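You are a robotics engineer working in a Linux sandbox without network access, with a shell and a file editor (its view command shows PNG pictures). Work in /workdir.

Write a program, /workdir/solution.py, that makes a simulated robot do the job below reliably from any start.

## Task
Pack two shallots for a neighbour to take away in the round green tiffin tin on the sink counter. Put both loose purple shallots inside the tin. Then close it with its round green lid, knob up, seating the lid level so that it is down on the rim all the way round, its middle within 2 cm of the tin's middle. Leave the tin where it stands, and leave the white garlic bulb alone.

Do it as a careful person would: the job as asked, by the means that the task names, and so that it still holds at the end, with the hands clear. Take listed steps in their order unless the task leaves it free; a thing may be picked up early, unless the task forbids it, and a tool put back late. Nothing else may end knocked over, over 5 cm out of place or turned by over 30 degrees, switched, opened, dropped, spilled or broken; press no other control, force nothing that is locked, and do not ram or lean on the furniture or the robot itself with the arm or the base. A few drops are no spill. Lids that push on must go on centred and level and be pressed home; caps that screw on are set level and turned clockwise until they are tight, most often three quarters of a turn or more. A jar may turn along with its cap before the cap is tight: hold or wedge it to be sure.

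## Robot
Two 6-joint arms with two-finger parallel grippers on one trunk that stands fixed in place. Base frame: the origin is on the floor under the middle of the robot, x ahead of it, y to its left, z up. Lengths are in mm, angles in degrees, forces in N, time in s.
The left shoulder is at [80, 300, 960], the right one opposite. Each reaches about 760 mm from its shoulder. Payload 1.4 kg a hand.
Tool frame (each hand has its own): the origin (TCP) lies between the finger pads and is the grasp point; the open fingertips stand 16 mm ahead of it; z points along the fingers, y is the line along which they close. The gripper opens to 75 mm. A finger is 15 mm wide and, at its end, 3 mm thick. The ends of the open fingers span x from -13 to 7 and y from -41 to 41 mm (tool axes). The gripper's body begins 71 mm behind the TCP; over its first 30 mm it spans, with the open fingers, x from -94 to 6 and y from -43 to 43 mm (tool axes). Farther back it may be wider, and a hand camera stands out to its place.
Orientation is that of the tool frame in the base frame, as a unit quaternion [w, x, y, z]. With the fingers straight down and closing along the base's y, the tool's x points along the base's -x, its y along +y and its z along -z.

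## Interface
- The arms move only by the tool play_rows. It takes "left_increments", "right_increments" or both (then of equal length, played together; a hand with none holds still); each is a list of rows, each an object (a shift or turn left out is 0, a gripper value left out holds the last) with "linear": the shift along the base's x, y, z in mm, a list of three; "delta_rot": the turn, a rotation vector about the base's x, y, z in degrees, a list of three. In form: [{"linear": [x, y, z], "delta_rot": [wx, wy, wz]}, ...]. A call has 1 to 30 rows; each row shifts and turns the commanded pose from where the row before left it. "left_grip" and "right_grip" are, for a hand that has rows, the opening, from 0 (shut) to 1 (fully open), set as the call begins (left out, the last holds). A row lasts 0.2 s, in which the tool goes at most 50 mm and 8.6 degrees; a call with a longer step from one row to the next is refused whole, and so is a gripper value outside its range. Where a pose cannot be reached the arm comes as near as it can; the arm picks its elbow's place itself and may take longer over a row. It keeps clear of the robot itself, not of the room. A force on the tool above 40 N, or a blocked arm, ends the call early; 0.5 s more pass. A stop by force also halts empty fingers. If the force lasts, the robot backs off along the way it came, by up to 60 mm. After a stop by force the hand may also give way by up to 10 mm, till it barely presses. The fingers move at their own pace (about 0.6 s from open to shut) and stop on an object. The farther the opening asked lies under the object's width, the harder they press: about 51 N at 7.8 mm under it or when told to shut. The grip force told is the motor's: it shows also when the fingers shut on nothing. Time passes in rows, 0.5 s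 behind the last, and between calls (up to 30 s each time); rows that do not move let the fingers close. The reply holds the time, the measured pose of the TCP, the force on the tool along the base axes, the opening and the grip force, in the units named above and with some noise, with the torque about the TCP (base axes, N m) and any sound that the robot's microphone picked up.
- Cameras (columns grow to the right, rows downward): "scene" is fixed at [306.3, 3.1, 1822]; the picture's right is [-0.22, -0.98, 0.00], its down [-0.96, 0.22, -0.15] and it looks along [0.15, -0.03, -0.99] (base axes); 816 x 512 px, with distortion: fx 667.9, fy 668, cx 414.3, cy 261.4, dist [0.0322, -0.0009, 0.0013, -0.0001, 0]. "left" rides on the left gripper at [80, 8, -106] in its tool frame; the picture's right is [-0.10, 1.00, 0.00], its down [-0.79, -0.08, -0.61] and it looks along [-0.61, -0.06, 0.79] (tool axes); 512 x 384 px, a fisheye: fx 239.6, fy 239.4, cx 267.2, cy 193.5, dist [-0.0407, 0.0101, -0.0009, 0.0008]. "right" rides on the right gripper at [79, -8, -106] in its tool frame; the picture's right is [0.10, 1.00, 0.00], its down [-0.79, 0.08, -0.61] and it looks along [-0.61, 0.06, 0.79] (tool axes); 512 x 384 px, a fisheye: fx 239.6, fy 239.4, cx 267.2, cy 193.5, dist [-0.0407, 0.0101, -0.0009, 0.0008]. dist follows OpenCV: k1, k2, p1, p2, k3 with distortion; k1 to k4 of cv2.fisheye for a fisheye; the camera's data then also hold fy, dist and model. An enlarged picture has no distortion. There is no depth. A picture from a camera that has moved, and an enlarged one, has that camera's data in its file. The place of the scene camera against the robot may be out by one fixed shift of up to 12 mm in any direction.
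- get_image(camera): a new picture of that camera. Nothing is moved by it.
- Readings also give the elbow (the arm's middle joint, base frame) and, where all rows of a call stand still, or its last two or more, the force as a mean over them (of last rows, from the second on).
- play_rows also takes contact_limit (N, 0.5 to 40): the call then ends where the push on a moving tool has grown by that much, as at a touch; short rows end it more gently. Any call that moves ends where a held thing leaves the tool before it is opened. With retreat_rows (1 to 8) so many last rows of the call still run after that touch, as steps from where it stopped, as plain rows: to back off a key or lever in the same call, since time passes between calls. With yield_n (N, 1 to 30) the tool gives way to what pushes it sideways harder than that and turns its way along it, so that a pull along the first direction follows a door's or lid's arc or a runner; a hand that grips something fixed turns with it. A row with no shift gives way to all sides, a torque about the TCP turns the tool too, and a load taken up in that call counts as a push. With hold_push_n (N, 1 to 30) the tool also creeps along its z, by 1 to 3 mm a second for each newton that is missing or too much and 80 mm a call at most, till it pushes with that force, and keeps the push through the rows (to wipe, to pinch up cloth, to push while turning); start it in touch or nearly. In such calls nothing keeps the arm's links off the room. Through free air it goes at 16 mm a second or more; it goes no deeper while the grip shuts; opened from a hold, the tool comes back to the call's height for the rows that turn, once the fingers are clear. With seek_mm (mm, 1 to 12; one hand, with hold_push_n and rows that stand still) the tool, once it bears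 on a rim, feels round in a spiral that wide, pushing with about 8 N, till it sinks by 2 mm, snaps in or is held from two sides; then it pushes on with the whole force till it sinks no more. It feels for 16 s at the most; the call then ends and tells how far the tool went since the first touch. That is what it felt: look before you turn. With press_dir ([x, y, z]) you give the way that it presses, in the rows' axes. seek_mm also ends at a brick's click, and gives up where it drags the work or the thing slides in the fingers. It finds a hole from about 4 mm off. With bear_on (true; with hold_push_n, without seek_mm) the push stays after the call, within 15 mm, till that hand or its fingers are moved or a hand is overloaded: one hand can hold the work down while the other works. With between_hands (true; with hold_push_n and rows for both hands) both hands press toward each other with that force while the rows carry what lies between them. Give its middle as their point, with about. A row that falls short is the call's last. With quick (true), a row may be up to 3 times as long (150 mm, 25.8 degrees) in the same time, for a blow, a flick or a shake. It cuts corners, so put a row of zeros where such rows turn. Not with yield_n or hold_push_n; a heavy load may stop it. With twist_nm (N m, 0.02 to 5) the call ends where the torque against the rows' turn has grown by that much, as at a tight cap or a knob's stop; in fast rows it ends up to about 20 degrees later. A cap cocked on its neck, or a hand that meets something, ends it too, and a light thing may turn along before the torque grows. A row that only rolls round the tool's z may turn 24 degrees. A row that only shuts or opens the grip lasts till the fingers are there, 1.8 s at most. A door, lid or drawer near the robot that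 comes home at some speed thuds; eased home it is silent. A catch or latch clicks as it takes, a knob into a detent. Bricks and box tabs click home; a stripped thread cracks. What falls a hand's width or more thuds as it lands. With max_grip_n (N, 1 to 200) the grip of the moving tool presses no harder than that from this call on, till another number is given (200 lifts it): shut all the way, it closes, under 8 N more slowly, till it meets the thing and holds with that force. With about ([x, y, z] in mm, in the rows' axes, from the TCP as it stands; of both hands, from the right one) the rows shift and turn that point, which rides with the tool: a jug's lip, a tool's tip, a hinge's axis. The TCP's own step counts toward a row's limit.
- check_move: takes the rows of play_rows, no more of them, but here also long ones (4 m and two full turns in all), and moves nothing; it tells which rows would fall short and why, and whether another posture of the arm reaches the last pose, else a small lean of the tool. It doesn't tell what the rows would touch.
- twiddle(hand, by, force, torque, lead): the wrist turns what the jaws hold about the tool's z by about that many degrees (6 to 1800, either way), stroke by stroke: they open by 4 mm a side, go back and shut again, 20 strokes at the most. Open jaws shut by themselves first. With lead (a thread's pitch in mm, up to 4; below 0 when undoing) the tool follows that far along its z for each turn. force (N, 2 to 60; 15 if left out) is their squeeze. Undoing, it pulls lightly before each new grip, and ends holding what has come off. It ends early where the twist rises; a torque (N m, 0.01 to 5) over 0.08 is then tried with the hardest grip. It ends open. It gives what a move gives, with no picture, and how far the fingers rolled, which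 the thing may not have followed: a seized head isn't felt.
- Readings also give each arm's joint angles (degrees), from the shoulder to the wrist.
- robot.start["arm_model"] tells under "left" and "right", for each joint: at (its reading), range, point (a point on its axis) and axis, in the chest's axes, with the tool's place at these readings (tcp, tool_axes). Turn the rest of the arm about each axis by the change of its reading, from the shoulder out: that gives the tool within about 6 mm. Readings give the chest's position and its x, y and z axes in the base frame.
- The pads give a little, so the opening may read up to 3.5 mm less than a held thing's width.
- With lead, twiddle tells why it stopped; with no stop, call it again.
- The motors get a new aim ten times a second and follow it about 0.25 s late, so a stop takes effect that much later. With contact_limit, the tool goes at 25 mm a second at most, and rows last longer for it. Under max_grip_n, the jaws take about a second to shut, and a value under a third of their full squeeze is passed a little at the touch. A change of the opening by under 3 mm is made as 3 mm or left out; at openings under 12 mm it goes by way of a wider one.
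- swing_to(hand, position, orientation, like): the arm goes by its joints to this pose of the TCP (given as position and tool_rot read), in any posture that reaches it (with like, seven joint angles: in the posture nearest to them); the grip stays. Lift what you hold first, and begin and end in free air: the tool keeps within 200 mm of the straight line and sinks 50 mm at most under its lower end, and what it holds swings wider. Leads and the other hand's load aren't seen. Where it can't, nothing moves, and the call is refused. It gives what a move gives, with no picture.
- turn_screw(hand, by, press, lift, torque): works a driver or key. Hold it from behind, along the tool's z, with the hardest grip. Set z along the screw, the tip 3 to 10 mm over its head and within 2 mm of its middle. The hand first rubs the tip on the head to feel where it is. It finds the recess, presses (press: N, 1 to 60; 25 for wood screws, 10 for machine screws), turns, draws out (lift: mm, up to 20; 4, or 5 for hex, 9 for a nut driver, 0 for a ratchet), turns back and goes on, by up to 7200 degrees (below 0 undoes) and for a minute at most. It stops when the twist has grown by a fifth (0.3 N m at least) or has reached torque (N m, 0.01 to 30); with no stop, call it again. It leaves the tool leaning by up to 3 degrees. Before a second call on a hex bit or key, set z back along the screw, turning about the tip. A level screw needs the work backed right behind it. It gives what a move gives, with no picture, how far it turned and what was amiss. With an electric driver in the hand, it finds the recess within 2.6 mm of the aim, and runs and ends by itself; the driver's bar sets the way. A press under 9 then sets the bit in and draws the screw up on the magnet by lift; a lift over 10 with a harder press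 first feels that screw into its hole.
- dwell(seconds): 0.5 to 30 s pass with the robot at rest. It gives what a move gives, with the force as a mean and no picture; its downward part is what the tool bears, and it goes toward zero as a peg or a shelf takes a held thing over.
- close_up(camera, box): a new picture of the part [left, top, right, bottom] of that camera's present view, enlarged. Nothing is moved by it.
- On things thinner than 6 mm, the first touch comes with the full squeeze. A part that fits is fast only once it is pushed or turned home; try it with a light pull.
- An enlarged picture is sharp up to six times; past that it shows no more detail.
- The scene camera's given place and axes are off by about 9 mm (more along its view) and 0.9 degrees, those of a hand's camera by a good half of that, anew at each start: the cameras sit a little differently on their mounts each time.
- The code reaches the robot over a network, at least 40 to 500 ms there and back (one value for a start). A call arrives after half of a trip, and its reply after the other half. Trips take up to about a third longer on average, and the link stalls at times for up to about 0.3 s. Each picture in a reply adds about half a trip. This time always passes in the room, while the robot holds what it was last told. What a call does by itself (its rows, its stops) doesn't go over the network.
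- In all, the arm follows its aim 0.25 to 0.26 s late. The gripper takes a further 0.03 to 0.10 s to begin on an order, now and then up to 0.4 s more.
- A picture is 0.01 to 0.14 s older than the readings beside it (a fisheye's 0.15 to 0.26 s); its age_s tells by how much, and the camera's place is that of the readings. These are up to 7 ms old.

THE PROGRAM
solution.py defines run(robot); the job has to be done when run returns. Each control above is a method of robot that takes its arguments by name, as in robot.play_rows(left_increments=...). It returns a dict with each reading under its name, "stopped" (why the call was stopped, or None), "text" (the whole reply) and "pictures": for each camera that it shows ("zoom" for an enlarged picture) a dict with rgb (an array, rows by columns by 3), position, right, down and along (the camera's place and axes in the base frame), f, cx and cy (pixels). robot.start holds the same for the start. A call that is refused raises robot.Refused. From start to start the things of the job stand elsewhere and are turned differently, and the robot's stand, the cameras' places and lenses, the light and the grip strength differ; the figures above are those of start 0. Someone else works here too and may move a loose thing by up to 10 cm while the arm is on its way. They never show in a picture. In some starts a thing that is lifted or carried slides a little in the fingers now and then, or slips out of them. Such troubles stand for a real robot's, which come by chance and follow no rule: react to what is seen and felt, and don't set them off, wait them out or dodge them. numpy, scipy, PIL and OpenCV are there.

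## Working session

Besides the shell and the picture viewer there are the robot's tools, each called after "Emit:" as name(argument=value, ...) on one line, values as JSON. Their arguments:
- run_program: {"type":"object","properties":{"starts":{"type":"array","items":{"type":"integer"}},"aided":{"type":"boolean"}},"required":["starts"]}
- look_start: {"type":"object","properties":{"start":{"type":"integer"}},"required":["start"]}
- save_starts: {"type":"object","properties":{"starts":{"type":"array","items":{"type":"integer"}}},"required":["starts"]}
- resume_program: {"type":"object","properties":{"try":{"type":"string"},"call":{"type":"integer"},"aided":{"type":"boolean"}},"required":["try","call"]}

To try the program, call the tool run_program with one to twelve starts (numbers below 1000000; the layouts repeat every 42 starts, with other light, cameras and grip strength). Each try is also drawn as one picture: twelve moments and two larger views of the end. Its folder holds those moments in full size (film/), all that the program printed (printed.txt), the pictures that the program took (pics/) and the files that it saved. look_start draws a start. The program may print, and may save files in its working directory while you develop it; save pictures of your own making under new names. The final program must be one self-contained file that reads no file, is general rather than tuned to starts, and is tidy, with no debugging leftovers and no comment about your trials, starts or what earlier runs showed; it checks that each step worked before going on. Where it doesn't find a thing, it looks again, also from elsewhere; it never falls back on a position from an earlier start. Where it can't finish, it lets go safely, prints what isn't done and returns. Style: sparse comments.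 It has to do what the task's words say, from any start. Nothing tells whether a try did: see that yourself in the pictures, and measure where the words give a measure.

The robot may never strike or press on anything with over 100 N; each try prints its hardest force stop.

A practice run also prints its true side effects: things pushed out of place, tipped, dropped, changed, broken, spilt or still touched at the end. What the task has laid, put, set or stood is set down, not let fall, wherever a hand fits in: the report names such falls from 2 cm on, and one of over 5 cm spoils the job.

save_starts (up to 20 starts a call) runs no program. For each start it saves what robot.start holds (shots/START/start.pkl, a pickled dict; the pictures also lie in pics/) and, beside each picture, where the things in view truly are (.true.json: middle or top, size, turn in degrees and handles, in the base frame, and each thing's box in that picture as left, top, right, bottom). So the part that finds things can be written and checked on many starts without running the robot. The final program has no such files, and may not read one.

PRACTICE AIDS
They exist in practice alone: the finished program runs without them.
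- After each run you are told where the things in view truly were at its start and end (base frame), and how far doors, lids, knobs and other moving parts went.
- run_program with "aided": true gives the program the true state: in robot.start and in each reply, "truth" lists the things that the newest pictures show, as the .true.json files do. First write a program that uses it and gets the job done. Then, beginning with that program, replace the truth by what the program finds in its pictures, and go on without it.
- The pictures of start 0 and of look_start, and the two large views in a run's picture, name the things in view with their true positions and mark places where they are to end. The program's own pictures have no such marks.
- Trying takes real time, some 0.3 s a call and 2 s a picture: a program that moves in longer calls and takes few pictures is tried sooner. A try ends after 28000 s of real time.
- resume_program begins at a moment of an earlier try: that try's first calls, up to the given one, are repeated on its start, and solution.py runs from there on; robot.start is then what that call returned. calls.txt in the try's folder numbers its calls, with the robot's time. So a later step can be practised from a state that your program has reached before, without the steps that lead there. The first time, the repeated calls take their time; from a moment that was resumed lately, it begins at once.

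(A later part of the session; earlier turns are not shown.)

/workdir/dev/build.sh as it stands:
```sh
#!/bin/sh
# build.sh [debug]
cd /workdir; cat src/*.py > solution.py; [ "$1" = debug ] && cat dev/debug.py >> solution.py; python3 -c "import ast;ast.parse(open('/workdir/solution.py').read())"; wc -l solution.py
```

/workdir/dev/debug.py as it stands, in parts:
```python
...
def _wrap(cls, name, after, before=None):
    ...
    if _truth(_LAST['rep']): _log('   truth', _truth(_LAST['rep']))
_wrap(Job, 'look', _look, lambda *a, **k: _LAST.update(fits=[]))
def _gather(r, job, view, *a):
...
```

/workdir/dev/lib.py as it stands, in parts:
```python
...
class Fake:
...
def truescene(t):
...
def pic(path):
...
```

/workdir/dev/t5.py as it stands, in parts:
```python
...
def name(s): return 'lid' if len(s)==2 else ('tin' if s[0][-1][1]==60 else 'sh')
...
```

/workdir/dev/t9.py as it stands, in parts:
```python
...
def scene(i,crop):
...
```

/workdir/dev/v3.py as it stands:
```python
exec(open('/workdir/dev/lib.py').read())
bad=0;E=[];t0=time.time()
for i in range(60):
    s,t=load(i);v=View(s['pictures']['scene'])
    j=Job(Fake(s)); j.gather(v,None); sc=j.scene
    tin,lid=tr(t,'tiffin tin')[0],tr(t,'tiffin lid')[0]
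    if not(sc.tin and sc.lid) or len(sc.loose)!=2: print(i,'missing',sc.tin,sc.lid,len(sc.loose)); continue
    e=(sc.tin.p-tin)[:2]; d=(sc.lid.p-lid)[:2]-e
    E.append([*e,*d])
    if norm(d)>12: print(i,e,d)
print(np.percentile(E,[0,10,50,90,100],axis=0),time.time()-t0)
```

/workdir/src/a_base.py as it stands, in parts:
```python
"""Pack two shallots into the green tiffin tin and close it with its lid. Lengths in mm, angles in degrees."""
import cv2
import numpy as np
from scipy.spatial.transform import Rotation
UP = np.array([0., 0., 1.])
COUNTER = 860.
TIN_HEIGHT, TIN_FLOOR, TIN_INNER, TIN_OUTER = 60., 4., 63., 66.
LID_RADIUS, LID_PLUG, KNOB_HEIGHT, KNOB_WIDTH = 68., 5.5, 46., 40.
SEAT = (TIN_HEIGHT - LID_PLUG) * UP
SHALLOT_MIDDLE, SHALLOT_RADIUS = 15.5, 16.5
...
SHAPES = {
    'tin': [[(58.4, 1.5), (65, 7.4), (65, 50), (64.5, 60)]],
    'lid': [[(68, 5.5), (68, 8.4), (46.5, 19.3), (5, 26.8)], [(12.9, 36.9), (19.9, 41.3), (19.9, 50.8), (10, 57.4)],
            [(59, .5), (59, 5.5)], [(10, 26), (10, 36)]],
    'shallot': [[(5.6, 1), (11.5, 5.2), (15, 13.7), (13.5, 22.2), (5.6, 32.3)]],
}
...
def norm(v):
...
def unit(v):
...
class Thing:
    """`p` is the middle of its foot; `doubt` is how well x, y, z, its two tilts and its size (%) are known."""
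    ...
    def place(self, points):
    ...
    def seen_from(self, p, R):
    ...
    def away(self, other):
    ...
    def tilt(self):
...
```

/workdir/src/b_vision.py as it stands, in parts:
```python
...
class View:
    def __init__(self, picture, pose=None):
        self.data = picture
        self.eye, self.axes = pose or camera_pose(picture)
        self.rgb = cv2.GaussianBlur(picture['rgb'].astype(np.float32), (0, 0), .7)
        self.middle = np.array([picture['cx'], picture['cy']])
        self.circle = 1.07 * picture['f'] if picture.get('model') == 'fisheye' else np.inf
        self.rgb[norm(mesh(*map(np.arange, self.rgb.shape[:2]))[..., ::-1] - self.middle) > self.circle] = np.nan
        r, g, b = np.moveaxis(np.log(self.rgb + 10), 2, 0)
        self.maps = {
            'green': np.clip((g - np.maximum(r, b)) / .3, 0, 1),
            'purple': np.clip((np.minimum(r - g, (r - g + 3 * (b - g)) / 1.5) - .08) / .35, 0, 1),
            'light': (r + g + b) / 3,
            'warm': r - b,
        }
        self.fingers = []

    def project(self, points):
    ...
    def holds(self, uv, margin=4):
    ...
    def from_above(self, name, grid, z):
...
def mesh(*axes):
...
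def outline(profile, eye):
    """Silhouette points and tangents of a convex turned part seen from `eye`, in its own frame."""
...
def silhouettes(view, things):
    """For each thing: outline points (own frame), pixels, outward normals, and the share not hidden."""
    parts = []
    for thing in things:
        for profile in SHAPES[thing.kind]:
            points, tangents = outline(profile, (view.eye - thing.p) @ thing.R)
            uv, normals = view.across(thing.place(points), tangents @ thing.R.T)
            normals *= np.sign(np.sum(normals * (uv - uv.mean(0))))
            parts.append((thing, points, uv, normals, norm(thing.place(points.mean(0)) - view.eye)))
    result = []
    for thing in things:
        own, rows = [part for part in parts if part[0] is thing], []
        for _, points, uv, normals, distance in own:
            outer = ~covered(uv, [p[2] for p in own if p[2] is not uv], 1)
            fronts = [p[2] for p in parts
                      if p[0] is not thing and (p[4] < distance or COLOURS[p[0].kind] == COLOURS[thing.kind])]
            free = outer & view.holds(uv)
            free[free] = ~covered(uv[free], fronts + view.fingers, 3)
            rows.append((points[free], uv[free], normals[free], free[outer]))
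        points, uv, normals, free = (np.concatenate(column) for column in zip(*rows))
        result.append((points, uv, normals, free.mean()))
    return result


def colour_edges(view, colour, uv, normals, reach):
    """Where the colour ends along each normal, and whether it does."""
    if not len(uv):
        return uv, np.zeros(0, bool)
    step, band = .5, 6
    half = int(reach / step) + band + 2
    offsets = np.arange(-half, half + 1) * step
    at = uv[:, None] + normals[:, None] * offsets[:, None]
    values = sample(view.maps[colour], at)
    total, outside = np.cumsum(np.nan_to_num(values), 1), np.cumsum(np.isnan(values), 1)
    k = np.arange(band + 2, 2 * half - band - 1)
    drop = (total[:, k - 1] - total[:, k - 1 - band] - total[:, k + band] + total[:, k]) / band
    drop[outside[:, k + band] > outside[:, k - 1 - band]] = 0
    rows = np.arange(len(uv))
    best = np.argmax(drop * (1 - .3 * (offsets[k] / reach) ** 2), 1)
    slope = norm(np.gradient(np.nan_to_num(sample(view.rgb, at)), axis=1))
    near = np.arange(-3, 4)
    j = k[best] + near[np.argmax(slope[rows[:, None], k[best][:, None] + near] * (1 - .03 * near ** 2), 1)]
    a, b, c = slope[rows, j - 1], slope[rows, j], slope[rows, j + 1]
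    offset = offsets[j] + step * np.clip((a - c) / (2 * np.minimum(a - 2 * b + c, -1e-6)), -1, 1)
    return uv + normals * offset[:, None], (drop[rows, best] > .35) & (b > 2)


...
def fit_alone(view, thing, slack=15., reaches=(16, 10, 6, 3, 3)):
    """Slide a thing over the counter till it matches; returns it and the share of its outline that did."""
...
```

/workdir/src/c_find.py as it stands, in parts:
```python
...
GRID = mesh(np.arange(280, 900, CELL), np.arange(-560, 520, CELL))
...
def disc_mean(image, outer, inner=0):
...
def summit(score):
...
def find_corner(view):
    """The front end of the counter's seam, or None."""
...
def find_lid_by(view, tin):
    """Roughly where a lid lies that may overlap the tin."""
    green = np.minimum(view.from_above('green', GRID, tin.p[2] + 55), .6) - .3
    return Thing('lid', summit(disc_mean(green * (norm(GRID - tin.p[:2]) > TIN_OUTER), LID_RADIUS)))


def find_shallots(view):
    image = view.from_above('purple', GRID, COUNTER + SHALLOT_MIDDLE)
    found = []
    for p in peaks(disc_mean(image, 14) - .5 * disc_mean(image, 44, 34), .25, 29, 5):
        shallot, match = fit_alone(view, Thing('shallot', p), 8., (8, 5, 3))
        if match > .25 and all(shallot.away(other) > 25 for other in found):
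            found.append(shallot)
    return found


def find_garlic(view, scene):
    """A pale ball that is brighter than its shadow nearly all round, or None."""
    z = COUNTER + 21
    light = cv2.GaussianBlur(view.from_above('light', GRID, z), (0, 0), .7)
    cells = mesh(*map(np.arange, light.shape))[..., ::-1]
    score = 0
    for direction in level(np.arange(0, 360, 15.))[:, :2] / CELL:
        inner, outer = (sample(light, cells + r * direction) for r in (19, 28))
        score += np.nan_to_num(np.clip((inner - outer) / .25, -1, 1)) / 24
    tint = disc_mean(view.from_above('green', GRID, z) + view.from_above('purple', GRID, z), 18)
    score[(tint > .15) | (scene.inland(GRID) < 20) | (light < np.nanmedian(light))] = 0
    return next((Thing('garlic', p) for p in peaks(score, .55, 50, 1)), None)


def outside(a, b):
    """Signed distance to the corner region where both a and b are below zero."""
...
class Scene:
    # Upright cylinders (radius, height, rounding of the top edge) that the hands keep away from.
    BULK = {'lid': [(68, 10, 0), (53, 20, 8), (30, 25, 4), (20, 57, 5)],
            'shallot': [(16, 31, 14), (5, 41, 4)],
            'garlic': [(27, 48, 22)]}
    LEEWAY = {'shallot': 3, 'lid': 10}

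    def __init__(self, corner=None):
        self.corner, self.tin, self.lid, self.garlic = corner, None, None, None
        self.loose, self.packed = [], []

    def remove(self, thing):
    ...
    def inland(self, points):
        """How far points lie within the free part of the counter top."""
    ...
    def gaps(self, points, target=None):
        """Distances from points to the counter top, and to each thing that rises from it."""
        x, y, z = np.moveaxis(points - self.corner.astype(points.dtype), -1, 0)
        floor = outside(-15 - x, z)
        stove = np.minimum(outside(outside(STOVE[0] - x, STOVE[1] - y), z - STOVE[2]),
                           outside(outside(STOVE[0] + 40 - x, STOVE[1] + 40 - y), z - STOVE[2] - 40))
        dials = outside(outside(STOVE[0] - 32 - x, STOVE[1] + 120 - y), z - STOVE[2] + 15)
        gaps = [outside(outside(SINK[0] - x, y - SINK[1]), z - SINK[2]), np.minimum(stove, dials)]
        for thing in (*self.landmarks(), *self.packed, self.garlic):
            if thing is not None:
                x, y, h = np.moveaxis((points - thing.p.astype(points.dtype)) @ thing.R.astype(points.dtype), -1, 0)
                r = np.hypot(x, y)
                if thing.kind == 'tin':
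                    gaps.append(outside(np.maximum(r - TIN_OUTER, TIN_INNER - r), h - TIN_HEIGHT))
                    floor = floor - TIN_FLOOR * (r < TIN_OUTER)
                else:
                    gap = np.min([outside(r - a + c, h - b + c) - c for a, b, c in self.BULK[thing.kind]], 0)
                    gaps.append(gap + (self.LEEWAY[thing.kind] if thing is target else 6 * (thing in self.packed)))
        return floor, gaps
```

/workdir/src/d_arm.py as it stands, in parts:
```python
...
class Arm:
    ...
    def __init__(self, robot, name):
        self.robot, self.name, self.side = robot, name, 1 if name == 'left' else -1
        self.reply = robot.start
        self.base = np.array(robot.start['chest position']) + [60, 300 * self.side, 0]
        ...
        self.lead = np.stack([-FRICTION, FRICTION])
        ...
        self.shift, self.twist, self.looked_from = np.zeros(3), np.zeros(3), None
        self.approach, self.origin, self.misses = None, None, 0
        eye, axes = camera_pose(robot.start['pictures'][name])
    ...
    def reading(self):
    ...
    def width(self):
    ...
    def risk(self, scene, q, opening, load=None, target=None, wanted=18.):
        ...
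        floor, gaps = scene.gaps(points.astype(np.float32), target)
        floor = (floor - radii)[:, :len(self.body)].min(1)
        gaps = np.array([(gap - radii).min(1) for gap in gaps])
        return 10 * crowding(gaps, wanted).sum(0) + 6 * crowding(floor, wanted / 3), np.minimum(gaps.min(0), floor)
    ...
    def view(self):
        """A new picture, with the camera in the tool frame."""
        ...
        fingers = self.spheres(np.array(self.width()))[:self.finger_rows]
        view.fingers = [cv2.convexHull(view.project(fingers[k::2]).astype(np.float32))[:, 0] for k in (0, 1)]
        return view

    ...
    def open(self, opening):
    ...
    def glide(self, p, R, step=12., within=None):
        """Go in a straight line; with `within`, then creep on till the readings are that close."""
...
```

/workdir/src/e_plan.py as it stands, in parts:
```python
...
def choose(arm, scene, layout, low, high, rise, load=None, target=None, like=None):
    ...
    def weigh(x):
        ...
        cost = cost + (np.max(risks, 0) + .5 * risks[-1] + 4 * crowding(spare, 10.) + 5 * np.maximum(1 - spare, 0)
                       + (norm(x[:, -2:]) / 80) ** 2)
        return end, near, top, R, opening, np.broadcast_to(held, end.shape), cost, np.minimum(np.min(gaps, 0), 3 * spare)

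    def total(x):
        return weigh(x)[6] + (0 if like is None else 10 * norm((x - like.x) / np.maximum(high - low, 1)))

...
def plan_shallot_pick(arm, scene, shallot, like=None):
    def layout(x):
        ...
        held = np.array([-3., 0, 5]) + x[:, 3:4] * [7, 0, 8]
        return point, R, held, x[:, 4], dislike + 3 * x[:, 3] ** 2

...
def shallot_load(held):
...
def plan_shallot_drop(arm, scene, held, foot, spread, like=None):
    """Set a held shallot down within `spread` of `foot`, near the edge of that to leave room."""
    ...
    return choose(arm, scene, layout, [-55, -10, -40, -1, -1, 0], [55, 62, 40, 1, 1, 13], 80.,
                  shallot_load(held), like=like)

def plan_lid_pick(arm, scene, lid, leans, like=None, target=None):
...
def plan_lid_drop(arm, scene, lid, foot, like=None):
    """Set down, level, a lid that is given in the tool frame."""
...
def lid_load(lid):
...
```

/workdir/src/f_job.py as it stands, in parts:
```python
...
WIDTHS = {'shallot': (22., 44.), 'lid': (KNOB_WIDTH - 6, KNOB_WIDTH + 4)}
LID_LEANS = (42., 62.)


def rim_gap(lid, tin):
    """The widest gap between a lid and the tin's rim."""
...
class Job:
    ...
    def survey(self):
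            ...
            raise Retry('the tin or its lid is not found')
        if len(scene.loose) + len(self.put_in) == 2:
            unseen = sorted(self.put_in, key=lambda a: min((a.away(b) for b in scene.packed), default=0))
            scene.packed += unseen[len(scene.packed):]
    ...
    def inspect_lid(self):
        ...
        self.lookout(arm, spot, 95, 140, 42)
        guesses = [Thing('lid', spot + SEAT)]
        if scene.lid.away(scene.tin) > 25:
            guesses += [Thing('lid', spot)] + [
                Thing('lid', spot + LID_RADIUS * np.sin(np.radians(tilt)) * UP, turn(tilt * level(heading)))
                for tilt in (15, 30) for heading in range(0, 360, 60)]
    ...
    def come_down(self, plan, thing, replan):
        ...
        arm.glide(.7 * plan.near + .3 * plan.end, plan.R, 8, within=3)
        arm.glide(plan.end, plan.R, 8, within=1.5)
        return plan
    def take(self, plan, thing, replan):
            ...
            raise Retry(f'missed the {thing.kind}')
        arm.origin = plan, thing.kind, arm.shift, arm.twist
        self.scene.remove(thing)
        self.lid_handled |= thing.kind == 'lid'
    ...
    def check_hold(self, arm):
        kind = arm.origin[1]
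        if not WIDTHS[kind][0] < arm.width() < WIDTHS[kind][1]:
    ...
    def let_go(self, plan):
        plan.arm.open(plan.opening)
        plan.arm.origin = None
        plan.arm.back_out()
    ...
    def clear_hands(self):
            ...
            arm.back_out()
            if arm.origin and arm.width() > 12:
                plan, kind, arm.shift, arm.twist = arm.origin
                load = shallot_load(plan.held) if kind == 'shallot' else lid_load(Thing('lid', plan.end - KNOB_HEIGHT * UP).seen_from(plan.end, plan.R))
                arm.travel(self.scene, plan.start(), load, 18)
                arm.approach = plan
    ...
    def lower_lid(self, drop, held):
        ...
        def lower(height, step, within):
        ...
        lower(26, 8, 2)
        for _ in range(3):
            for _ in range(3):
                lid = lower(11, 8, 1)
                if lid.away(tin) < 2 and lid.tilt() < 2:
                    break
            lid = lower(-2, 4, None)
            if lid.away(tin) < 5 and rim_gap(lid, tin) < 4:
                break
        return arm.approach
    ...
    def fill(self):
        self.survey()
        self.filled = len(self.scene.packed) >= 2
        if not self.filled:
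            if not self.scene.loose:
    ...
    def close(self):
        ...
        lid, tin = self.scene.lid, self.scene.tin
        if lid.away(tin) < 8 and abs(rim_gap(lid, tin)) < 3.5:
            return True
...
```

```bash
cd /workdir; python3 - <<'E'
import re
def sub(f,a,b,n=1):
    s=open('src/'+f).read(); assert s.count(a)>=1,(f,a); open('src/'+f,'w').write(s.replace(a,b) if n==0 else s.replace(a,b,n))
sub('a_base.py',"'tin': [[(58.4, 1.5), (65, 7.4), (65, 50), (64.5, 60)]],","'tin': [[(58.8, 1.5), (65.5, 7.4), (65.5, 50), (65.2, 60)]],")
sub('b_vision.py',"(drop[rows, best] > .35) & (b > 2)","(drop[rows, best] > (.35 if reach > 4 else .2)) & (b > 2)")
sub('b_vision.py',"self.fingers = []","self.hidden = []")
sub('b_vision.py',"fronts + view.fingers","fronts + view.hidden")
sub('c_find.py','''    green = np.minimum(view.from_above('green', GRID, tin.p[2] + 55), .6) - .3
    return Thing('lid', summit(disc_mean(green * (norm(GRID - tin.p[:2]) > TIN_OUTER), LID_RADIUS)))
''','''    view.maps['other green'] = green = np.minimum(view.maps['green'], .6) - .3
    edge = view.project(tin.place(outline(SHAPES['tin'][0], view.eye - tin.p)[0]))
    cv2.fillConvexPoly(green, edge.round().astype(np.int32), 0)
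    score = disc_mean(view.from_above('other green', GRID, COUNTER + SEAT[2]), LID_RADIUS)
    return Thing('lid', summit(score - norm(GRID - tin.p[:2]) / 4000))
''')
sub('c_find.py','''    image = view.from_above('purple', GRID, COUNTER + SHALLOT_MIDDLE)
    found = []
    for p in peaks(disc_mean(image, 14) - .5 * disc_mean(image, 44, 34), .25, 29, 5):
        shallot, match = fit_alone(view, Thing('shallot', p), 8., (8, 5, 3))
        if match > .25 and all(shallot.away(other) > 25 for other in found):
            found.append(shallot)
    return found
''','''    """Purple balls, the likeliest first."""
    image = view.from_above('purple', GRID, COUNTER + SHALLOT_MIDDLE)
    fits = [fit_alone(view, Thing('shallot', p), 8., (8, 5, 3))
            for p in peaks(disc_mean(image, 14) - .5 * disc_mean(image, 44, 34), .25, 29, 5)]
    found = []
    for shallot, match in sorted(fits, key=lambda item: -item[1]):
        if match > .25 and all(shallot.away(other) > 25 for other in found):
            found.append(shallot)
    return found
''')
sub('c_find.py','''    tint = disc_mean(view.from_above('green', GRID, z) + view.from_above('purple', GRID, z), 18)
    score[(tint > .15) | (scene.inland(GRID) < 20) | (light < np.nanmedian(light))] = 0
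''','''    tint = disc_mean(view.from_above('green', GRID, z) + view.from_above('purple', GRID, z), 30)
    score[(tint > .05) | (scene.inland(GRID) < 20) | (light < np.nanmedian(light))] = 0
''')
sub('c_find.py','''                if thing.kind == 'tin':
                    gaps.append(outside(np.maximum(r - TIN_OUTER, TIN_INNER - r), h - TIN_HEIGHT))
                    floor = floor - TIN_FLOOR * (r < TIN_OUTER)
''','''                if thing is target is self.tin:
                    gaps.append(outside(np.maximum(r - TIN_OUTER, TIN_INNER - r), h - TIN_HEIGHT))
                    floor = floor - TIN_FLOOR * (r < TIN_OUTER)
''')
sub('c_find.py',"    BULK = {'lid':","    BULK = {'tin': [(TIN_OUTER, TIN_HEIGHT, 0)],\n            'lid':")
sub('d_arm.py','''        floor = (floor - radii)[:, :len(self.body)].min(1)
''','''        floor = np.minimum(floor[:, :self.finger_rows].min(1) + 4.5, (floor - radii)[:, self.finger_rows:len(self.body)].min(1))
''')
sub('d_arm.py','''        view.fingers = [cv2.convexHull(view.project(fingers[k::2]).astype(np.float32))[:, 0] for k in (0, 1)]
''','''        screens = [fingers[::2], fingers[1::2]]
        if self.carry and self.carry.kind == 'shallot':
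            screens.append(self.carry.plan.held + 25 * unit(mesh(*[[-1., 0, 1]] * 3).reshape(-1, 3)))
        view.hidden = [cv2.convexHull(view.project(points).astype(np.float32))[:, 0] for points in screens]
''')
sub('d_arm.py',"self.approach, self.origin, self.misses","self.approach, self.carry, self.misses")
sub('e_plan.py','''                       + (norm(x[:, -2:]) / 80) ** 2)
''','''                       + (norm(x[:, -2:]) / 80) ** 2)
        if target is not scene.tin:
            sight = np.linspace(near + R @ arm.mount[0], point, 12)[:9]
            cost += np.clip(1 - np.min(scene.gaps(sight)[1], (0, 1)) / 5, 0, 2)
''')
sub('e_plan.py','''                  shallot_load(held), like=like)''','''                  shallot_load(held), scene.tin, like)''')
sub('f_job.py','''def rim_gap(''','''# What a hand holds, and what it takes to set it back.
Carry = namedtuple('Carry', 'kind plan load shift twist')


def rim_gap(''')
sub('f_job.py','''LID_LEANS = (42., 62.)


#''','''LID_LEANS = (42., 62.)

#''')
sub('a_base.py','import cv2\n','from collections import namedtuple\n\nimport cv2\n')
sub('f_job.py','''        arm.origin = plan, thing.kind, arm.shift, arm.twist
''','''        load = shallot_load(plan.held) if thing.kind == 'shallot' else lid_load(gripped)
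        arm.carry = Carry(thing.kind, plan, load, arm.shift, arm.twist)
''')
sub('f_job.py','kind = arm.origin[1]','kind = arm.carry.kind')
sub('f_job.py','plan.arm.origin = None','plan.arm.carry = None')
sub('f_job.py','''            if arm.origin and arm.width() > 12:
                plan, kind, arm.shift, arm.twist = arm.origin
                load = shallot_load(plan.held) if kind == 'shallot' else lid_load(Thing('lid', plan.end - KNOB_HEIGHT * UP).seen_from(plan.end, plan.R))
''','''            if arm.carry and arm.width() > 12:
                _, plan, load, arm.shift, arm.twist = arm.carry
''')
sub('f_job.py','arm.origin = None','arm.carry = None')
sub('f_job.py','''        if len(scene.loose) + len(self.put_in) == 2:
''','''        del scene.loose[max(2 - min(len(scene.packed), len(self.put_in)), 0):]
        if len(scene.loose) + len(self.put_in) == 2:
''')
sub('f_job.py','''        self.filled = len(self.scene.packed) >= 2
''','''        self.filled = len(self.scene.packed) >= 2 and not self.scene.loose
''')
sub('f_job.py','''        guesses = [Thing('lid', spot + SEAT)]
        if scene.lid.away(scene.tin) > 25:
            guesses += [Thing('lid', spot)] + [
''','''        guesses = [Thing('lid', scene.tin.p + SEAT), Thing('lid', spot + SEAT)]
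        if scene.lid.away(scene.tin) > 25:
            guesses += [Thing('lid', spot)] + [
''')
sub('f_job.py','''            for _ in range(3):
                lid = lower(11, 8, 1)
                if lid.away(tin) < 2 and lid.tilt() < 2:
                    break
            lid = lower(-2, 4, None)
            if lid.away(tin) < 5 and rim_gap(lid, tin) < 4:
                break
''','''            for _ in range(4):
                lid = lower(10, 8, None)
                if lid.away(tin) < 1.4 and lid.tilt() < 2:
                    break
            lid = lower(-5, 4, None)
            if lid.away(tin) < 5 and rim_gap(lid, tin) < 2.8:
                break
''')
sub('f_job.py',"abs(rim_gap(lid, tin)) < 3.5","abs(rim_gap(lid, tin)) < 3.2")
sub('f_job.py',"arm.glide(plan.end, plan.R, 8, within=1.5)","arm.glide(plan.end, plan.R, 8, within=2)")
s=open('dev/debug.py').read().replace('view.fingers','view.hidden')
s=s.replace("_wrap(Job, 'look',","""def _match0(job, arm, view, things, held=None):
    if job.lid_handled:
        _SAVE.append(dict(pic=view.data, mount=arm.mount, hidden=view.hidden, reading=arm.reading(), shift=arm.shift, twist=arm.twist, looked=arm.looked_from, side=arm.name,
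                          things=[(t.kind, t.p.copy(), t.R.copy(), t.doubt) for t in things], held=None if held is None else (held.p.copy(), held.R.copy()), truth=_LAST['rep'].get('truth'), n=_N[0] + 1))
_wrap(Job, 'match', lambda *a, **k: None, _match0)
_wrap(Job, 'look',""")
s+="\n    pickle.dump(_SAVE, open('looks.pkl', 'wb'))\n"
open('dev/debug.py','w').write(s)
E
cat > dev/v6.py <<'E'
exec(open('/workdir/dev/lib.py').read())
items=[(i,View(load(i)[0]['pictures']['scene']),load(i)[1]) for i in range(60)]
for st in (0,1,2,5):
    for f in sorted(glob.glob(f'runs/009_start{st}/pics/*scene.png'))[1:]: items.append((st,View(pic(f[:-4])),load(st)[1]))
_p=peaks
def peaks(score,*a):
    global SC; SC=score.copy(); return _p(score,*a)
G=[]
for i,v,t in items:
    sc=Scene(find_corner(v)); find_garlic(v,sc); s=SC; g=sc.corner[:2]+[325.5,-37.5]
    uv=v.project(np.r_[g,881])
    G.append((i,s[norm(GRID-g)<25].max(),s[norm(GRID-g)>45].max(),v.holds(uv[None],0)[0],v.holds(uv[None],22)[0]))
G=np.array(G)
print('full',np.sort(G[G[:,4]>0,1])); print('edge',G[(G[:,3]>0)&(G[:,4]==0),1]); print('out',(G[:,3]==0).sum()); print('false',np.sort(G[:,2])[-20:])
E
python3 dev/v6.py; python3 dev/v3.py
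```

```text
full [0.46 0.49 0.57 0.63 0.64 0.64 0.64 0.64 0.64 0.64 0.64 0.64 0.65 0.65 0.66 0.66 0.66 0.66 0.69 0.69 0.7  0.71 0.73 0.73 0.74 0.74 0.76 0.77 0.78 0.78 0.78 0.79 0.79 0.79 0.81 0.81 0.81 0.81 0.82
 0.82 0.83 0.83 0.84 0.84 0.84 0.85 0.85 0.85 0.85 0.85 0.85 0.85 0.86 0.86 0.86 0.86 0.86 0.86 0.86 0.86 0.86 0.86 0.87 0.87 0.88 0.88 0.88 0.88 0.89 0.9  0.91 0.91 0.94 0.95 0.96]
edge [0.43 0.73 0.54 0.64 0.41 0.39 0.4  0.39 0.39 0.39 0.39]
out 4
false [0.76 0.77 0.77 0.77 0.77 0.78 0.79 0.8  0.81 0.81 0.82 0.82 0.83 0.83 0.84 0.84 0.85 0.86 0.87 0.93]
53 missing <__main__.Thing object at 0x7fb1b2c48440> <__main__.Thing object at 0x7fb1b2c481a0> 3
[[-21.53 -24.55  -5.98  -5.65]
 [ -8.37  -8.2   -1.54  -3.15]
 [  3.32   1.74   0.23   1.12]
 [ 14.22  13.32   3.65   5.  ]
 [ 32.13  28.35   6.24   9.96]] 24.786906480789185
```

```bash
cd /workdir; cat >> dev/v6.py <<'E'
for i,v,t in items:
    sc=Scene(find_corner(v)); find_garlic(v,sc); s=SC; g=sc.corner[:2]+[325.5,-37.5]
    true=s[norm(GRID-g)<25].max(); s[norm(GRID-g)<=45]=0
    if s.max()>.5: p=summit(s); print(i,round(true,2),round(s.max(),2),p[:2]-sc.corner[:2],v.project(p+21*UP).round(), round(norm((p-tr(t,'tiffin tin')[0])[:2])))
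E
python3 dev/v6.py | tail -n +7 | head -60
```

```text
1 0.43 0.59 [ 38. 341.] [659. 377.] 440
2 0.63 0.75 [ 35.  170.5] [263. 372.] 246
3 0.69 0.79 [  69.  -395.5] [527. 187.] 270
4 0.73 0.69 [  66.5 -392. ] [230. 293.] 265
5 0.96 0.59 [ 38.  153.5] [508. 236.] 318
6 0.81 0.77 [ 48.5 341. ] [286. 144.] 426
7 0.88 0.7 [  73.  -398.5] [262. 181.] 327
8 0.49 0.86 [107.  348.5] [137. 242.] 445
9 0.84 0.77 [ 35.5 177.5] [231. 276.] 290
10 0.91 0.62 [ 36.5 340.5] [563.  90.] 410
11 0.84 0.87 [ 48.  269.5] [170. 303.] 393
12 0.79 0.67 [ 21. -27.] [386. 311.] 94
13 0.78 0.81 [116.  331.5] [220. 123.] 414
14 0.85 0.74 [ 89.  263.5] [168. 206.] 398
15 0.77 0.84 [ 49.  270.5] [173. 255.] 371
16 0.85 0.71 [  73.  -377.5] [307. 161.] 262
17 0.88 0.6 [ 21.5 -27. ] [460. 219.] 136
18 0.85 0.85 [  67.5 -427. ] [209. 182.] 364
19 0.79 0.72 [  74. -405.] [601. 202.] 320
20 0.85 0.73 [  71.5 -426. ] [580. 296.] 352
21 0.7 0.72 [ 35.5 168.5] [236. 319.] 274
22 0.54 0.72 [ 21. -24.] [437. 290.] 129
23 0.64 0.68 [ 88.5 307.5] [636. 191.] 378
24 0.84 0.72 [ 20.  -30.5] [379. 286.] 119
25 0.78 0.73 [  70.  -336.5] [427.  90.] 300
26 0.0 0.6 [ 37. 163.] [603. 337.] 302
27 0.46 0.68 [  72. -431.] [478. 129.] 334
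28 0.81 0.75 [  79.5 -395. ] [387.  50.] 337
29 0.83 0.76 [ 35.5 170. ] [326. 395.] 222
30 0.65 0.77 [  21.5 -381.5] [465. 129.] 283
31 0.57 0.82 [ 35.5 165. ] [278. 411.] 314
32 0.73 0.93 [108.5 312. ] [429.  66.] 460
33 0.85 0.76 [ 88.5 259.5] [188. 236.] 353
34 0.78 0.74 [  22.5 -442.5] [616. 322.] 353
35 0.87 0.76 [  76.  -350.5] [353. 152.] 254
36 0.76 0.74 [  56. -417.] [492. 107.] 294
37 0.87 0.84 [ 37.5 169.5] [351. 446.] 280
38 0.74 0.75 [  20.5 -420.5] [603. 162.] 354
39 0.82 0.7 [  55.  -398.5] [559. 405.] 269
40 0.86 0.65 [ 86.  367.5] [548.  65.] 485
41 0.83 0.8 [ 62. 325.] [295.  99.] 465
42 0.73 0.81 [ 51.5 304. ] [168. 307.] 436
43 0.82 0.78 [ 55. 281.] [294. 161.] 409
44 0.88 0.82 [  21.  -393.5] [626. 381.] 324
45 0.94 0.6 [ 51.  341.5] [497.  38.] 472
46 0.85 0.83 [  65. -380.] [547. 385.] 231
47 0.95 0.54 [ 33.  -26.5] [496. 314.] 173
48 0.74 0.63 [122.5 314.5] [201. 471.] 401
49 0.0 0.72 [  76.  -377.5] [207. 408.] 299
50 0.0 0.6 [  73.  -384.5] [182. 303.] 298
51 0.71 0.7 [  20.5 -375.5] [575. 340.] 306
52 0.89 0.67 [  21.  -535.5] [451.  11.] 496
53 0.88 0.7 [127.5 345. ] [393.  31.] 463
54 0.81 0.68 [ 20.5 -25.5] [406. 346.] 102
55 0.69 0.56 [ 38.5 362. ] [645. 145.] 458
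56 0.0 0.71 [ 48.  279.5] [686. 306.] 401
57 0.85 0.65 [ 20.  -22.5] [425. 326.] 125
58 0.91 0.72 [  76.5 -386.5] [355. 145.] 278
59 0.81 0.77 [ 56.  172.5] [214. 325.] 293
0 0.66 0.54 [ 35.5 180.5] [257. 279.] 317
```

```bash
cd /workdir; sed -i 's/(scene.inland(GRID) < 20)/(scene.inland(GRID) < 45)/' src/c_find.py; python3 dev/v6.py | tail -n +7 | awk '{print}' | tail -40
```

```text
11 0.84 0.6 [ 60.  417.5] [ 62. 295.] 535
12 0.79 0.66 [  61. -307.] [568. 277.] 192
13 0.78 0.81 [112.  329.5] [221. 126.] 412
14 0.85 0.74 [ 89.  263.5] [168. 206.] 398
15 0.77 0.59 [ 61.  418.5] [ 72. 244.] 518
18 0.85 0.64 [  59.5 -435. ] [210. 176.] 372
19 0.79 0.58 [ 72. 345.] [159. 201.] 430
20 0.85 0.66 [  59.5 -426. ] [579. 303.] 356
21 0.7 0.6 [ 69.5 238.5] [185. 299.] 335
22 0.54 0.61 [ 69. 334.] [667. 347.] 418
23 0.64 0.68 [ 88.5 307.5] [636. 191.] 378
24 0.84 0.6 [ 92.  287.5] [219. 216.] 405
27 0.46 0.54 [  60. -383.] [473. 151.] 285
28 0.81 0.56 [  45.5 -405. ] [410.  46.] 348
29 0.83 0.59 [  59.5 -316. ] [503.  96.] 266
30 0.65 0.65 [109.5 298.5] [217. 475.] 403
31 0.57 0.65 [  49.5 -399. ] [470. 139.] 330
32 0.73 0.93 [108.5 312. ] [429.  66.] 460
33 0.85 0.76 [ 88.5 259.5] [188. 236.] 353
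34 0.78 0.52 [ 94.5 277.5] [177. 181.] 372
35 0.87 0.55 [254.  -16.5] [236. 373.] 164
36 0.76 0.74 [  56. -417.] [492. 107.] 294
37 0.87 0.67 [  59.5 -518.5] [512.  56.] 433
38 0.74 0.61 [ 86.5 297.5] [106. 336.] 367
39 0.82 0.7 [  55.  -398.5] [559. 405.] 269
40 0.86 0.65 [ 86.  367.5] [548.  65.] 485
41 0.83 0.8 [ 62. 325.] [295.  99.] 465
42 0.73 0.62 [ 75.5 436. ] [ 70. 302.] 562
43 0.82 0.75 [ 83. 319.] [291. 138.] 448
46 0.85 0.75 [  61. -382.] [546. 387.] 233
48 0.74 0.58 [  60.5 -451.5] [512.  18.] 384
49 0.0 0.65 [ 84.  296.5] [708. 351.] 375
50 0.0 0.5 [  61.  -404.5] [171. 292.] 317
51 0.71 0.62 [112.5 246.5] [273. 207.] 331
52 0.89 0.59 [  61.  -365.5] [410. 110.] 321
53 0.88 0.7 [101.5 329. ] [382.  44.] 449
54 0.81 0.6 [  48.5 -379.5] [297. 158.] 258
56 0.0 0.69 [112.  319.5] [731. 345.] 445
57 0.85 0.62 [ 76.  267.5] [539. 455.] 383
59 0.81 0.74 [ 60.  174.5] [213. 322.] 295
```

```bash
cd /workdir; cat > dev/u7.py <<'E'
exec(open('/workdir/dev/lib.py').read())
s,t=load(0);arms=[Arm(Fake(s),h) for h in('left','right')]
for i in range(int(sys.argv[1]),int(sys.argv[2])):
    s,t=load(i);scene=truescene(t);t0=time.time();o=f'{i:2d}'
    while scene.loose:
        pd=lambda arm,held: plan_shallot_drop(arm, scene, held, scene.tin.p + TIN_FLOOR * UP, 42)
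        drops = {arm: pd(arm, np.array([0., 0, 8])) for arm in arms}
        picks = [min((plan_shallot_pick(arm, scene, shallot) for arm in arms), key=lambda plan: plan.cost + min(drops[plan.arm].cost, 40)) for shallot in scene.loose]
        pk, sh = max(zip(picks, scene.loose), key=lambda item: drops[item[0].arm].cost)
        scene.remove(sh); dr=pd(pk.arm,pk.held)
        scene.packed.append(Thing('shallot',np.r_[(dr.end+dr.R@dr.held)[:2],860]))
        o+=f' | {pk.arm.name[0]} {pk.cost:5.1f} gap{pk.gap:5.1f} {np.round(pk.x[:3]).astype(int)} g{pk.x[3]:.1f} w{pk.opening:.0f} > {dr.cost:5.1f} gap{dr.gap:5.1f} {np.round(dr.x[:3]).astype(int)} dz{dr.x[5]:.0f}'
    options=[];lid=scene.lid
    for arm in arms:
        over_tin = plan_lid_pick(arm, scene, Thing('lid', scene.tin.p + SEAT), LID_LEANS, target=lid)
        leans = over_tin.x[1], LID_LEANS[1]
        plan = plan_lid_pick(arm, scene, lid, leans)
        options.append((plan.cost + min(over_tin.cost, 40), plan))
    pk=min(options,key=lambda o:o[0])[1]; scene.remove(lid); dr=plan_lid_drop(pk.arm,scene,lid.seen_from(pk.end,pk.R),scene.tin.p+SEAT)
    o+=f' | L {pk.arm.name[0]} {pk.cost:4.1f} gap{pk.gap:5.1f} {np.round(pk.x[:2]).astype(int)} > {dr.cost:4.1f} gap{dr.gap:5.1f}'
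    print(o,flush=True)
E
(OMP_NUM_THREADS=1 python3 dev/u7.py 0 21 > /tmp/a.txt & OMP_NUM_THREADS=1 python3 dev/u7.py 21 42 > /tmp/b.txt; wait); cat /tmp/a.txt /tmp/b.txt | sed -E 's/ +/ /g'
```

```text
 0 | r 5.4 gap 4.0 [ 1 54 6] g1.0 w63 > 1.2 gap 15.0 [ 2 39 6] dz3 | r 3.3 gap 10.2 [-6 61 2] g0.5 w64 > 2.1 gap 13.7 [ 6 17 -1] dz6 | L r 0.1 gap 17.5 [ 0 42] > 0.0 gap 22.0
 1 | l 0.8 gap 6.7 [24 46 -4] g0.3 w73 > 1.9 gap 13.3 [-10 39 3] dz5 | r 7.1 gap 5.5 [-9 62 21] g0.9 w59 > 1.3 gap 15.4 [39 39 -1] dz2 | L l 0.1 gap 17.5 [ 0 42] > 0.0 gap 22.0
 2 | r 1.4 gap 6.1 [-9 22 22] g0.5 w65 > 1.6 gap 13.3 [ 3 38 1] dz3 | r 1.0 gap 6.0 [-17 34 -1] g0.0 w68 > 1.6 gap 13.9 [ 2 10 8] dz6 | L l 0.1 gap 17.5 [ 0 42] > 0.0 gap 22.0
 3 | l 5.0 gap 6.2 [-15 51 24] g1.0 w60 > 10.7 gap -0.0 [13 56 5] dz3 | r 0.0 gap 6.0 [ 1 26 -1] g0.0 w66 > 2.7 gap 5.8 [10 46 8] dz2 | L r 0.2 gap 17.8 [ 0 49] > 0.0 gap 22.3
 4 | l 13.6 gap 3.9 [32 49 40] g1.0 w47 > 1.4 gap 15.4 [-17 41 -3] dz3 | r 0.0 gap 6.3 [ 0 23 0] g0.0 w74 > 2.1 gap 11.8 [34 36 -5] dz6 | L r 0.1 gap 17.5 [ 0 42] > 0.0 gap 22.0
 5 | r 0.2 gap 6.2 [-12 41 0] g0.0 w62 > 2.3 gap 12.0 [-10 36 -1] dz5 | r 0.0 gap 6.2 [ 0 26 0] g0.0 w67 > 7.0 gap 5.5 [ 3 28 12] dz7 | L r 0.1 gap 17.5 [ 0 42] > 0.0 gap 22.0
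 6 | l 2.3 gap 6.2 [ 1 45 16] g0.6 w58 > 3.2 gap 9.6 [ 4 50 -12] dz3 | r 0.0 gap 6.3 [ 1 25 0] g0.0 w67 > 2.8 gap 5.9 [ 34 38 -16] dz3 | L r 0.1 gap 17.5 [ 0 42] > 0.0 gap 22.0
 7 | l 5.8 gap 7.8 [58 48 11] g0.7 w75 > 1.4 gap 14.9 [-6 39 -1] dz4 | r 1.3 gap 7.4 [-4 38 3] g0.3 w65 > 2.2 gap 14.2 [49 38 0] dz5 | L l 0.1 gap 17.5 [ 0 42] > 0.0 gap 22.0
 8 | l 4.3 gap 4.0 [ 3 46 -21] g0.7 w64 > 1.8 gap 14.1 [ 0 39 -2] dz3 | r 0.1 gap 5.8 [-2 39 1] g0.0 w63 > 3.0 gap 12.2 [52 37 -3] dz6 | L l 0.1 gap 17.5 [ 0 43] > 0.0 gap 22.0
 9 | l 0.2 gap 7.1 [-6 23 3] g0.1 w74 > 1.8 gap 11.0 [12 37 5] dz4 | r 0.2 gap 6.1 [-16 33 0] g0.0 w69 > 3.1 gap 12.8 [-20 15 14] dz7 | L l 0.1 gap 17.5 [ 0 42] > 0.0 gap 22.0
10 | l 5.3 gap 5.7 [ 15 27 -31] g0.8 w72 > 1.5 gap 14.6 [ 3 38 5] dz2 | l 0.0 gap 6.2 [ 1 24 0] g0.0 w64 > 2.1 gap 11.7 [ 3 10 -6] dz5 | L l 0.1 gap 17.5 [ 0 42] > 0.0 gap 22.0
11 | l 0.9 gap 7.1 [ 8 39 -7] g0.4 w59 > 2.7 gap 11.6 [-8 46 -1] dz5 | r 0.3 gap 5.9 [-24 32 2] g0.1 w66 > 2.7 gap 7.4 [ 33 37 -14] dz4 | L r 0.3 gap 18.0 [ 0 51] > 0.0 gap 22.5
12 | r 6.5 gap 5.3 [-19 62 -18] g0.9 w72 > 1.3 gap 14.1 [-4 40 5] dz1 | l 0.3 gap 6.6 [ 9 36 0] g0.1 w66 > 2.3 gap 11.5 [-45 38 3] dz5 | L l 0.1 gap 17.5 [ 0 42] > 0.0 gap 22.0
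13 | l 1.5 gap 5.3 [-10 38 11] g0.3 w58 > 5.7 gap 8.9 [-2 53 -9] dz9 | r 0.0 gap 6.3 [-1 24 0] g0.0 w63 > 8.0 gap 8.4 [ 8 50 -16] dz12 | L r 0.3 gap 18.2 [ 0 53] > 0.0 gap 22.7
14 | r 0.0 gap 6.2 [ 0 24 0] g0.0 w65 > 2.3 gap 8.6 [-10 36 -3] dz3 | r 0.9 gap 6.9 [-30 40 4] g0.3 w64 > 1.3 gap 14.1 [ 8 8 10] dz4 | L r 0.1 gap 17.5 [ 0 42] > 0.0 gap 22.0
15 | l 0.4 gap 6.6 [16 39 -3] g0.2 w70 > 1.9 gap 10.4 [-3 36 5] dz3 | r 0.0 gap 6.2 [ 1 25 0] g0.0 w71 > 3.3 gap 9.7 [40 39 -8] dz5 | L l 0.1 gap 17.5 [ 0 42] > 0.0 gap 22.0
16 | l 1.5 gap 6.2 [ 19 51 -10] g0.5 w65 > 1.5 gap 13.8 [10 39 -1] dz3 | r 2.6 gap 8.4 [-6 61 -2] g0.3 w68 > 2.8 gap 10.4 [55 38 -6] dz3 | L r 0.1 gap 17.5 [ 0 42] > 0.0 gap 22.0
17 | l 8.4 gap 3.5 [ 0 57 -29] g1.0 w58 > 1.8 gap 16.6 [-5 39 3] dz5 | r 0.0 gap 6.2 [-1 25 0] g0.0 w62 > 4.2 gap 11.7 [35 42 -8] dz9 | L l 0.2 gap 17.6 [ 1 45] > 0.0 gap 22.1
18 | r 0.0 gap 6.1 [-1 26 1] g0.0 w62 > 2.1 gap 9.9 [-1 36 -7] dz5 | l 13.1 gap 3.7 [16 28 70] g1.0 w54 > 2.4 gap 13.8 [ 38 17 -19] dz4 | L l 0.1 gap 17.5 [ 0 42] > 0.0 gap 22.0
19 | r 6.9 gap 8.3 [11 45 14] g0.8 w61 > 1.3 gap 15.5 [-5 40 0] dz4 | r 0.2 gap 6.1 [-4 42 1] g0.1 w62 > 3.1 gap 10.8 [-1 18 11] dz6 | L l 0.2 gap 17.6 [ 0 44] > 0.0 gap 22.1
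20 | l 2.5 gap 6.3 [12 45 16] g0.7 w62 > 1.5 gap 14.1 [-1 43 1] dz4 | l 0.1 gap 5.9 [-2 37 0] g0.0 w67 > 5.7 gap 7.3 [-4 29 -1] dz8 | L l 0.1 gap 17.5 [ 0 43] > 0.0 gap 22.0
21 | l 0.2 gap 6.6 [-12 30 0] g0.1 w59 > 2.3 gap 13.5 [ 3 37 0] dz6 | r 0.0 gap 6.0 [-1 26 -1] g0.0 w67 > 3.2 gap 8.7 [50 38 -7] dz4 | L l 0.1 gap 17.5 [ 0 42] > 0.0 gap 22.0
22 | l 8.5 gap 4.9 [-11 56 21] g0.8 w52 > 1.7 gap 12.8 [ 9 44 1] dz1 | r 0.0 gap 6.2 [-1 25 -1] g0.0 w72 > 4.0 gap 5.4 [ 50 36 -16] dz2 | L r 0.1 gap 17.5 [ 0 42] > 0.0 gap 22.0
23 | r 2.1 gap 5.8 [ 59 31 -11] g0.3 w70 > 1.6 gap 13.5 [-11 38 1] dz4 | l 1.1 gap 6.1 [-14 45 10] g0.5 w74 > 2.4 gap 13.9 [25 15 -7] dz7 | L l 0.1 gap 17.5 [ 0 42] > 0.0 gap 22.0
24 | l 0.3 gap 5.9 [12 39 1] g0.0 w63 > 2.2 gap 12.4 [-23 41 0] dz5 | r 0.0 gap 6.2 [-1 23 -1] g0.0 w73 > 1.6 gap 9.4 [28 35 -6] dz4 | L r 0.1 gap 17.5 [ 0 42] > 0.0 gap 22.0
25 | r 2.3 gap 5.4 [ 16 54 -16] g0.7 w64 > 1.8 gap 13.9 [-13 40 -6] dz2 | r 0.3 gap 6.2 [17 43 -1] g0.1 w62 > 1.9 gap 8.5 [-6 10 10] dz0 | L l 0.1 gap 17.5 [ 0 42] > 0.0 gap 22.0
26 | l 1.6 gap 5.4 [ 23 52 -10] g0.4 w59 > 2.0 gap 11.4 [-1 41 3] dz2 | r 0.0 gap 6.2 [ 0 24 1] g0.0 w64 > 3.3 gap 7.6 [ 39 36 -12] dz4 | L l 0.2 gap 17.7 [ 0 46] > 0.0 gap 22.2
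27 | l 0.5 gap 5.8 [18 45 -3] g0.1 w65 > 2.0 gap 13.0 [-2 37 -2] dz6 | r 1.9 gap 5.8 [-4 41 -2] g0.1 w63 > 2.2 gap 8.6 [41 37 -6] dz3 | L l 0.1 gap 17.5 [ 0 42] > 0.0 gap 22.0
28 | r 3.2 gap 5.4 [16 46 21] g0.8 w66 > 1.4 gap 13.9 [ 2 41 -4] dz3 | r 3.6 gap 5.9 [ 54 24 -15] g0.3 w64 > 2.4 gap 12.6 [ 7 17 11] dz6 | L l 0.1 gap 17.5 [ 0 42] > 0.0 gap 22.0
29 | l 0.8 gap 6.5 [16 34 -2] g0.1 w59 > 2.2 gap 13.8 [-4 38 0] dz6 | r 0.7 gap 6.0 [29 43 -4] g0.2 w60 > 1.8 gap 13.0 [38 36 -4] dz5 | L l 0.1 gap 17.5 [ 0 42] > 0.0 gap 22.0
30 | r 1.6 gap 5.8 [-13 41 4] g0.2 w74 > 2.0 gap 8.5 [ 4 37 0] dz0 | r 0.8 gap 7.2 [ 8 37 -8] g0.4 w63 > 1.2 gap 16.1 [4 8 3] dz6 | L l 0.1 gap 17.5 [ 0 42] > 0.0 gap 22.0
31 | l 0.6 gap 6.1 [-28 42 5] g0.2 w63 > 4.3 gap 7.4 [-1 53 -3] dz2 | r 0.0 gap 6.0 [ 1 24 1] g0.0 w75 > 9.6 gap 0.5 [-2 43 2] dz1 | L r 0.2 gap 17.9 [ 0 50] > 0.0 gap 22.4
32 | l 2.5 gap 7.0 [41 42 11] g0.5 w62 > 1.8 gap 13.3 [ 5 40 -1] dz2 | r 0.0 gap 6.0 [ 0 26 -1] g0.0 w64 > 2.6 gap 8.5 [ 43 36 -10] dz4 | L l 0.1 gap 17.5 [ 0 42] > 0.0 gap 22.0
33 | r 6.1 gap 9.5 [ 54 21 -14] g0.7 w58 > 1.5 gap 13.9 [-6 37 -2] dz0 | r 1.2 gap 6.3 [34 46 -7] g0.3 w63 > 1.3 gap 13.7 [10 8 9] dz4 | L l 0.1 gap 17.5 [ 0 42] > 0.0 gap 22.0
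34 | l 0.0 gap 6.3 [ 7 21 -1] g0.0 w72 > 2.1 gap 9.8 [ 8 39 3] dz4 | l 0.1 gap 6.0 [-3 39 0] g0.0 w67 > 1.9 gap 14.9 [13 10 7] dz7 | L l 0.1 gap 17.5 [ 0 42] > 0.0 gap 22.0
35 | l 9.8 gap 4.8 [-24 56 13] g1.0 w46 > 1.5 gap 15.6 [ 2 42 -1] dz4 | r 0.0 gap 6.1 [ 0 25 0] g0.0 w65 > 3.1 gap 6.1 [ 42 36 -13] dz3 | L r 0.1 gap 17.5 [ 0 42] > 0.0 gap 22.0
36 | l 3.2 gap 5.4 [ 18 54 -19] g0.9 w69 > 5.0 gap 7.9 [ 1 57 7] dz6 | r 0.0 gap 5.9 [-6 25 1] g0.0 w68 > 9.8 gap 0.7 [-16 43 -3] dz4 | L r 0.5 gap 9.6 [-1 59] > 0.0 gap 23.3
37 | l 9.4 gap 3.9 [19 43 40] g1.0 w51 > 1.6 gap 14.7 [-8 42 -1] dz2 | r 0.8 gap 6.4 [-9 36 -1] g0.1 w60 > 2.5 gap 8.7 [ 41 35 -10] dz4 | L l 0.2 gap 17.6 [ 0 44] > 0.0 gap 22.1
38 | l 0.5 gap 5.9 [-29 34 1] g0.0 w61 > 2.1 gap 10.1 [ 3 38 -4] dz4 | r 1.6 gap 5.6 [-41 12 25] g0.1 w64 > 2.6 gap 7.3 [39 39 -9] dz2 | L l 0.1 gap 17.5 [ 0 42] > 0.0 gap 22.0
39 | l 3.0 gap 4.9 [ 1 42 -20] g0.6 w60 > 1.5 gap 14.7 [11 39 0] dz3 | r 0.0 gap 6.2 [ 0 25 0] g0.0 w75 > 3.7 gap 6.2 [ 53 40 -10] dz2 | L l 0.1 gap 17.5 [ 0 42] > 0.0 gap 22.0
40 | l 4.2 gap 6.0 [ 8 47 21] g0.9 w65 > 1.4 gap 14.4 [11 44 0] dz4 | r 0.0 gap 6.3 [ 1 24 0] g0.0 w74 > 3.7 gap 6.5 [ 55 37 -12] dz3 | L l 0.2 gap 17.6 [ 9 46] > 0.0 gap 22.1
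41 | l 0.3 gap 5.9 [-23 38 1] g0.0 w62 > 3.7 gap 10.0 [-6 46 6] dz6 | r 0.0 gap 6.3 [ 1 25 0] g0.0 w62 > 3.3 gap 6.1 [ 36 38 -18] dz4 | L r 0.1 gap 17.5 [ 0 42] > 0.0 gap 22.0
```

```bash
cd /workdir; sed -i 's/dislike + 3 \* x\[:, 3\] \*\* 2/dislike + 8 * x[:, 3] ** 2/' src/e_plan.py; (OMP_NUM_THREADS=1 python3 dev/u7.py 0 21 > /tmp/a.txt & OMP_NUM_THREADS=1 python3 dev/u7.py 21 42 > /tmp/b.txt; wait); cat /tmp/a.txt /tmp/b.txt | sed -E 's/ +/ /g; s/ > [^|]*\|/ |/g; s/\| L.*//' | grep -E "g(0\.[5-9]|1)"; sh dev/build.sh debug
```

```text
 0 | r 8.8 gap 2.8 [ 3 54 9] g0.7 w63 | r 3.0 gap 5.5 [-9 35 -2] g0.0 w62 
 3 | l 8.6 gap 3.3 [-16 52 23] g0.6 w53 | r 0.0 gap 6.1 [ 0 25 0] g0.0 w66 
 4 | l 18.2 gap 4.0 [33 49 38] g1.0 w46 | r 0.0 gap 6.1 [ 0 25 0] g0.0 w74 
 7 | l 7.5 gap 5.7 [59 48 11] g0.5 w72 | r 1.1 gap 6.0 [-7 36 -1] g0.0 w60 
 8 | l 6.7 gap 3.6 [ 4 46 -19] g0.6 w68 | r 0.1 gap 5.8 [-1 36 1] g0.0 w62 
10 | l 7.2 gap 4.7 [ 11 27 -31] g0.5 w55 | l 0.0 gap 6.2 [-1 25 0] g0.0 w66 
17 | l 13.0 gap 2.4 [ 1 57 -27] g0.9 w66 | r 0.0 gap 6.3 [ 0 23 0] g0.0 w71 
18 | r 0.0 gap 6.1 [-1 28 0] g0.0 w61 | l 17.5 gap 3.2 [16 27 69] g0.8 w51 
19 | r 9.7 gap 6.4 [11 44 14] g0.6 w60 | r 0.2 gap 5.8 [ 0 37 2] g0.1 w61 
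22 | l 10.9 gap 3.6 [-12 56 20] g0.6 w55 | r 0.0 gap 6.2 [ 0 25 0] g0.0 w66 
28 | r 4.9 gap 4.8 [14 45 18] g0.6 w60 | r 4.7 gap 5.3 [ 54 24 -14] g0.2 w62 
36 | l 5.2 gap 4.6 [ 17 54 -18] g0.7 w60 | r 0.0 gap 5.9 [-4 31 0] g0.0 w62 
37 | l 13.5 gap 3.2 [18 41 38] g0.8 w51 | r 0.7 gap 6.3 [-9 35 0] g0.1 w63 
39 | l 4.9 gap 4.7 [ 4 42 -17] g0.5 w58 | r 0.0 gap 6.1 [ 0 25 0] g0.0 w71 
40 | l 6.2 gap 4.6 [ 6 47 17] g0.6 w69 | r 0.0 gap 6.3 [ 0 24 0] g0.0 w71 
1295 solution.py
```

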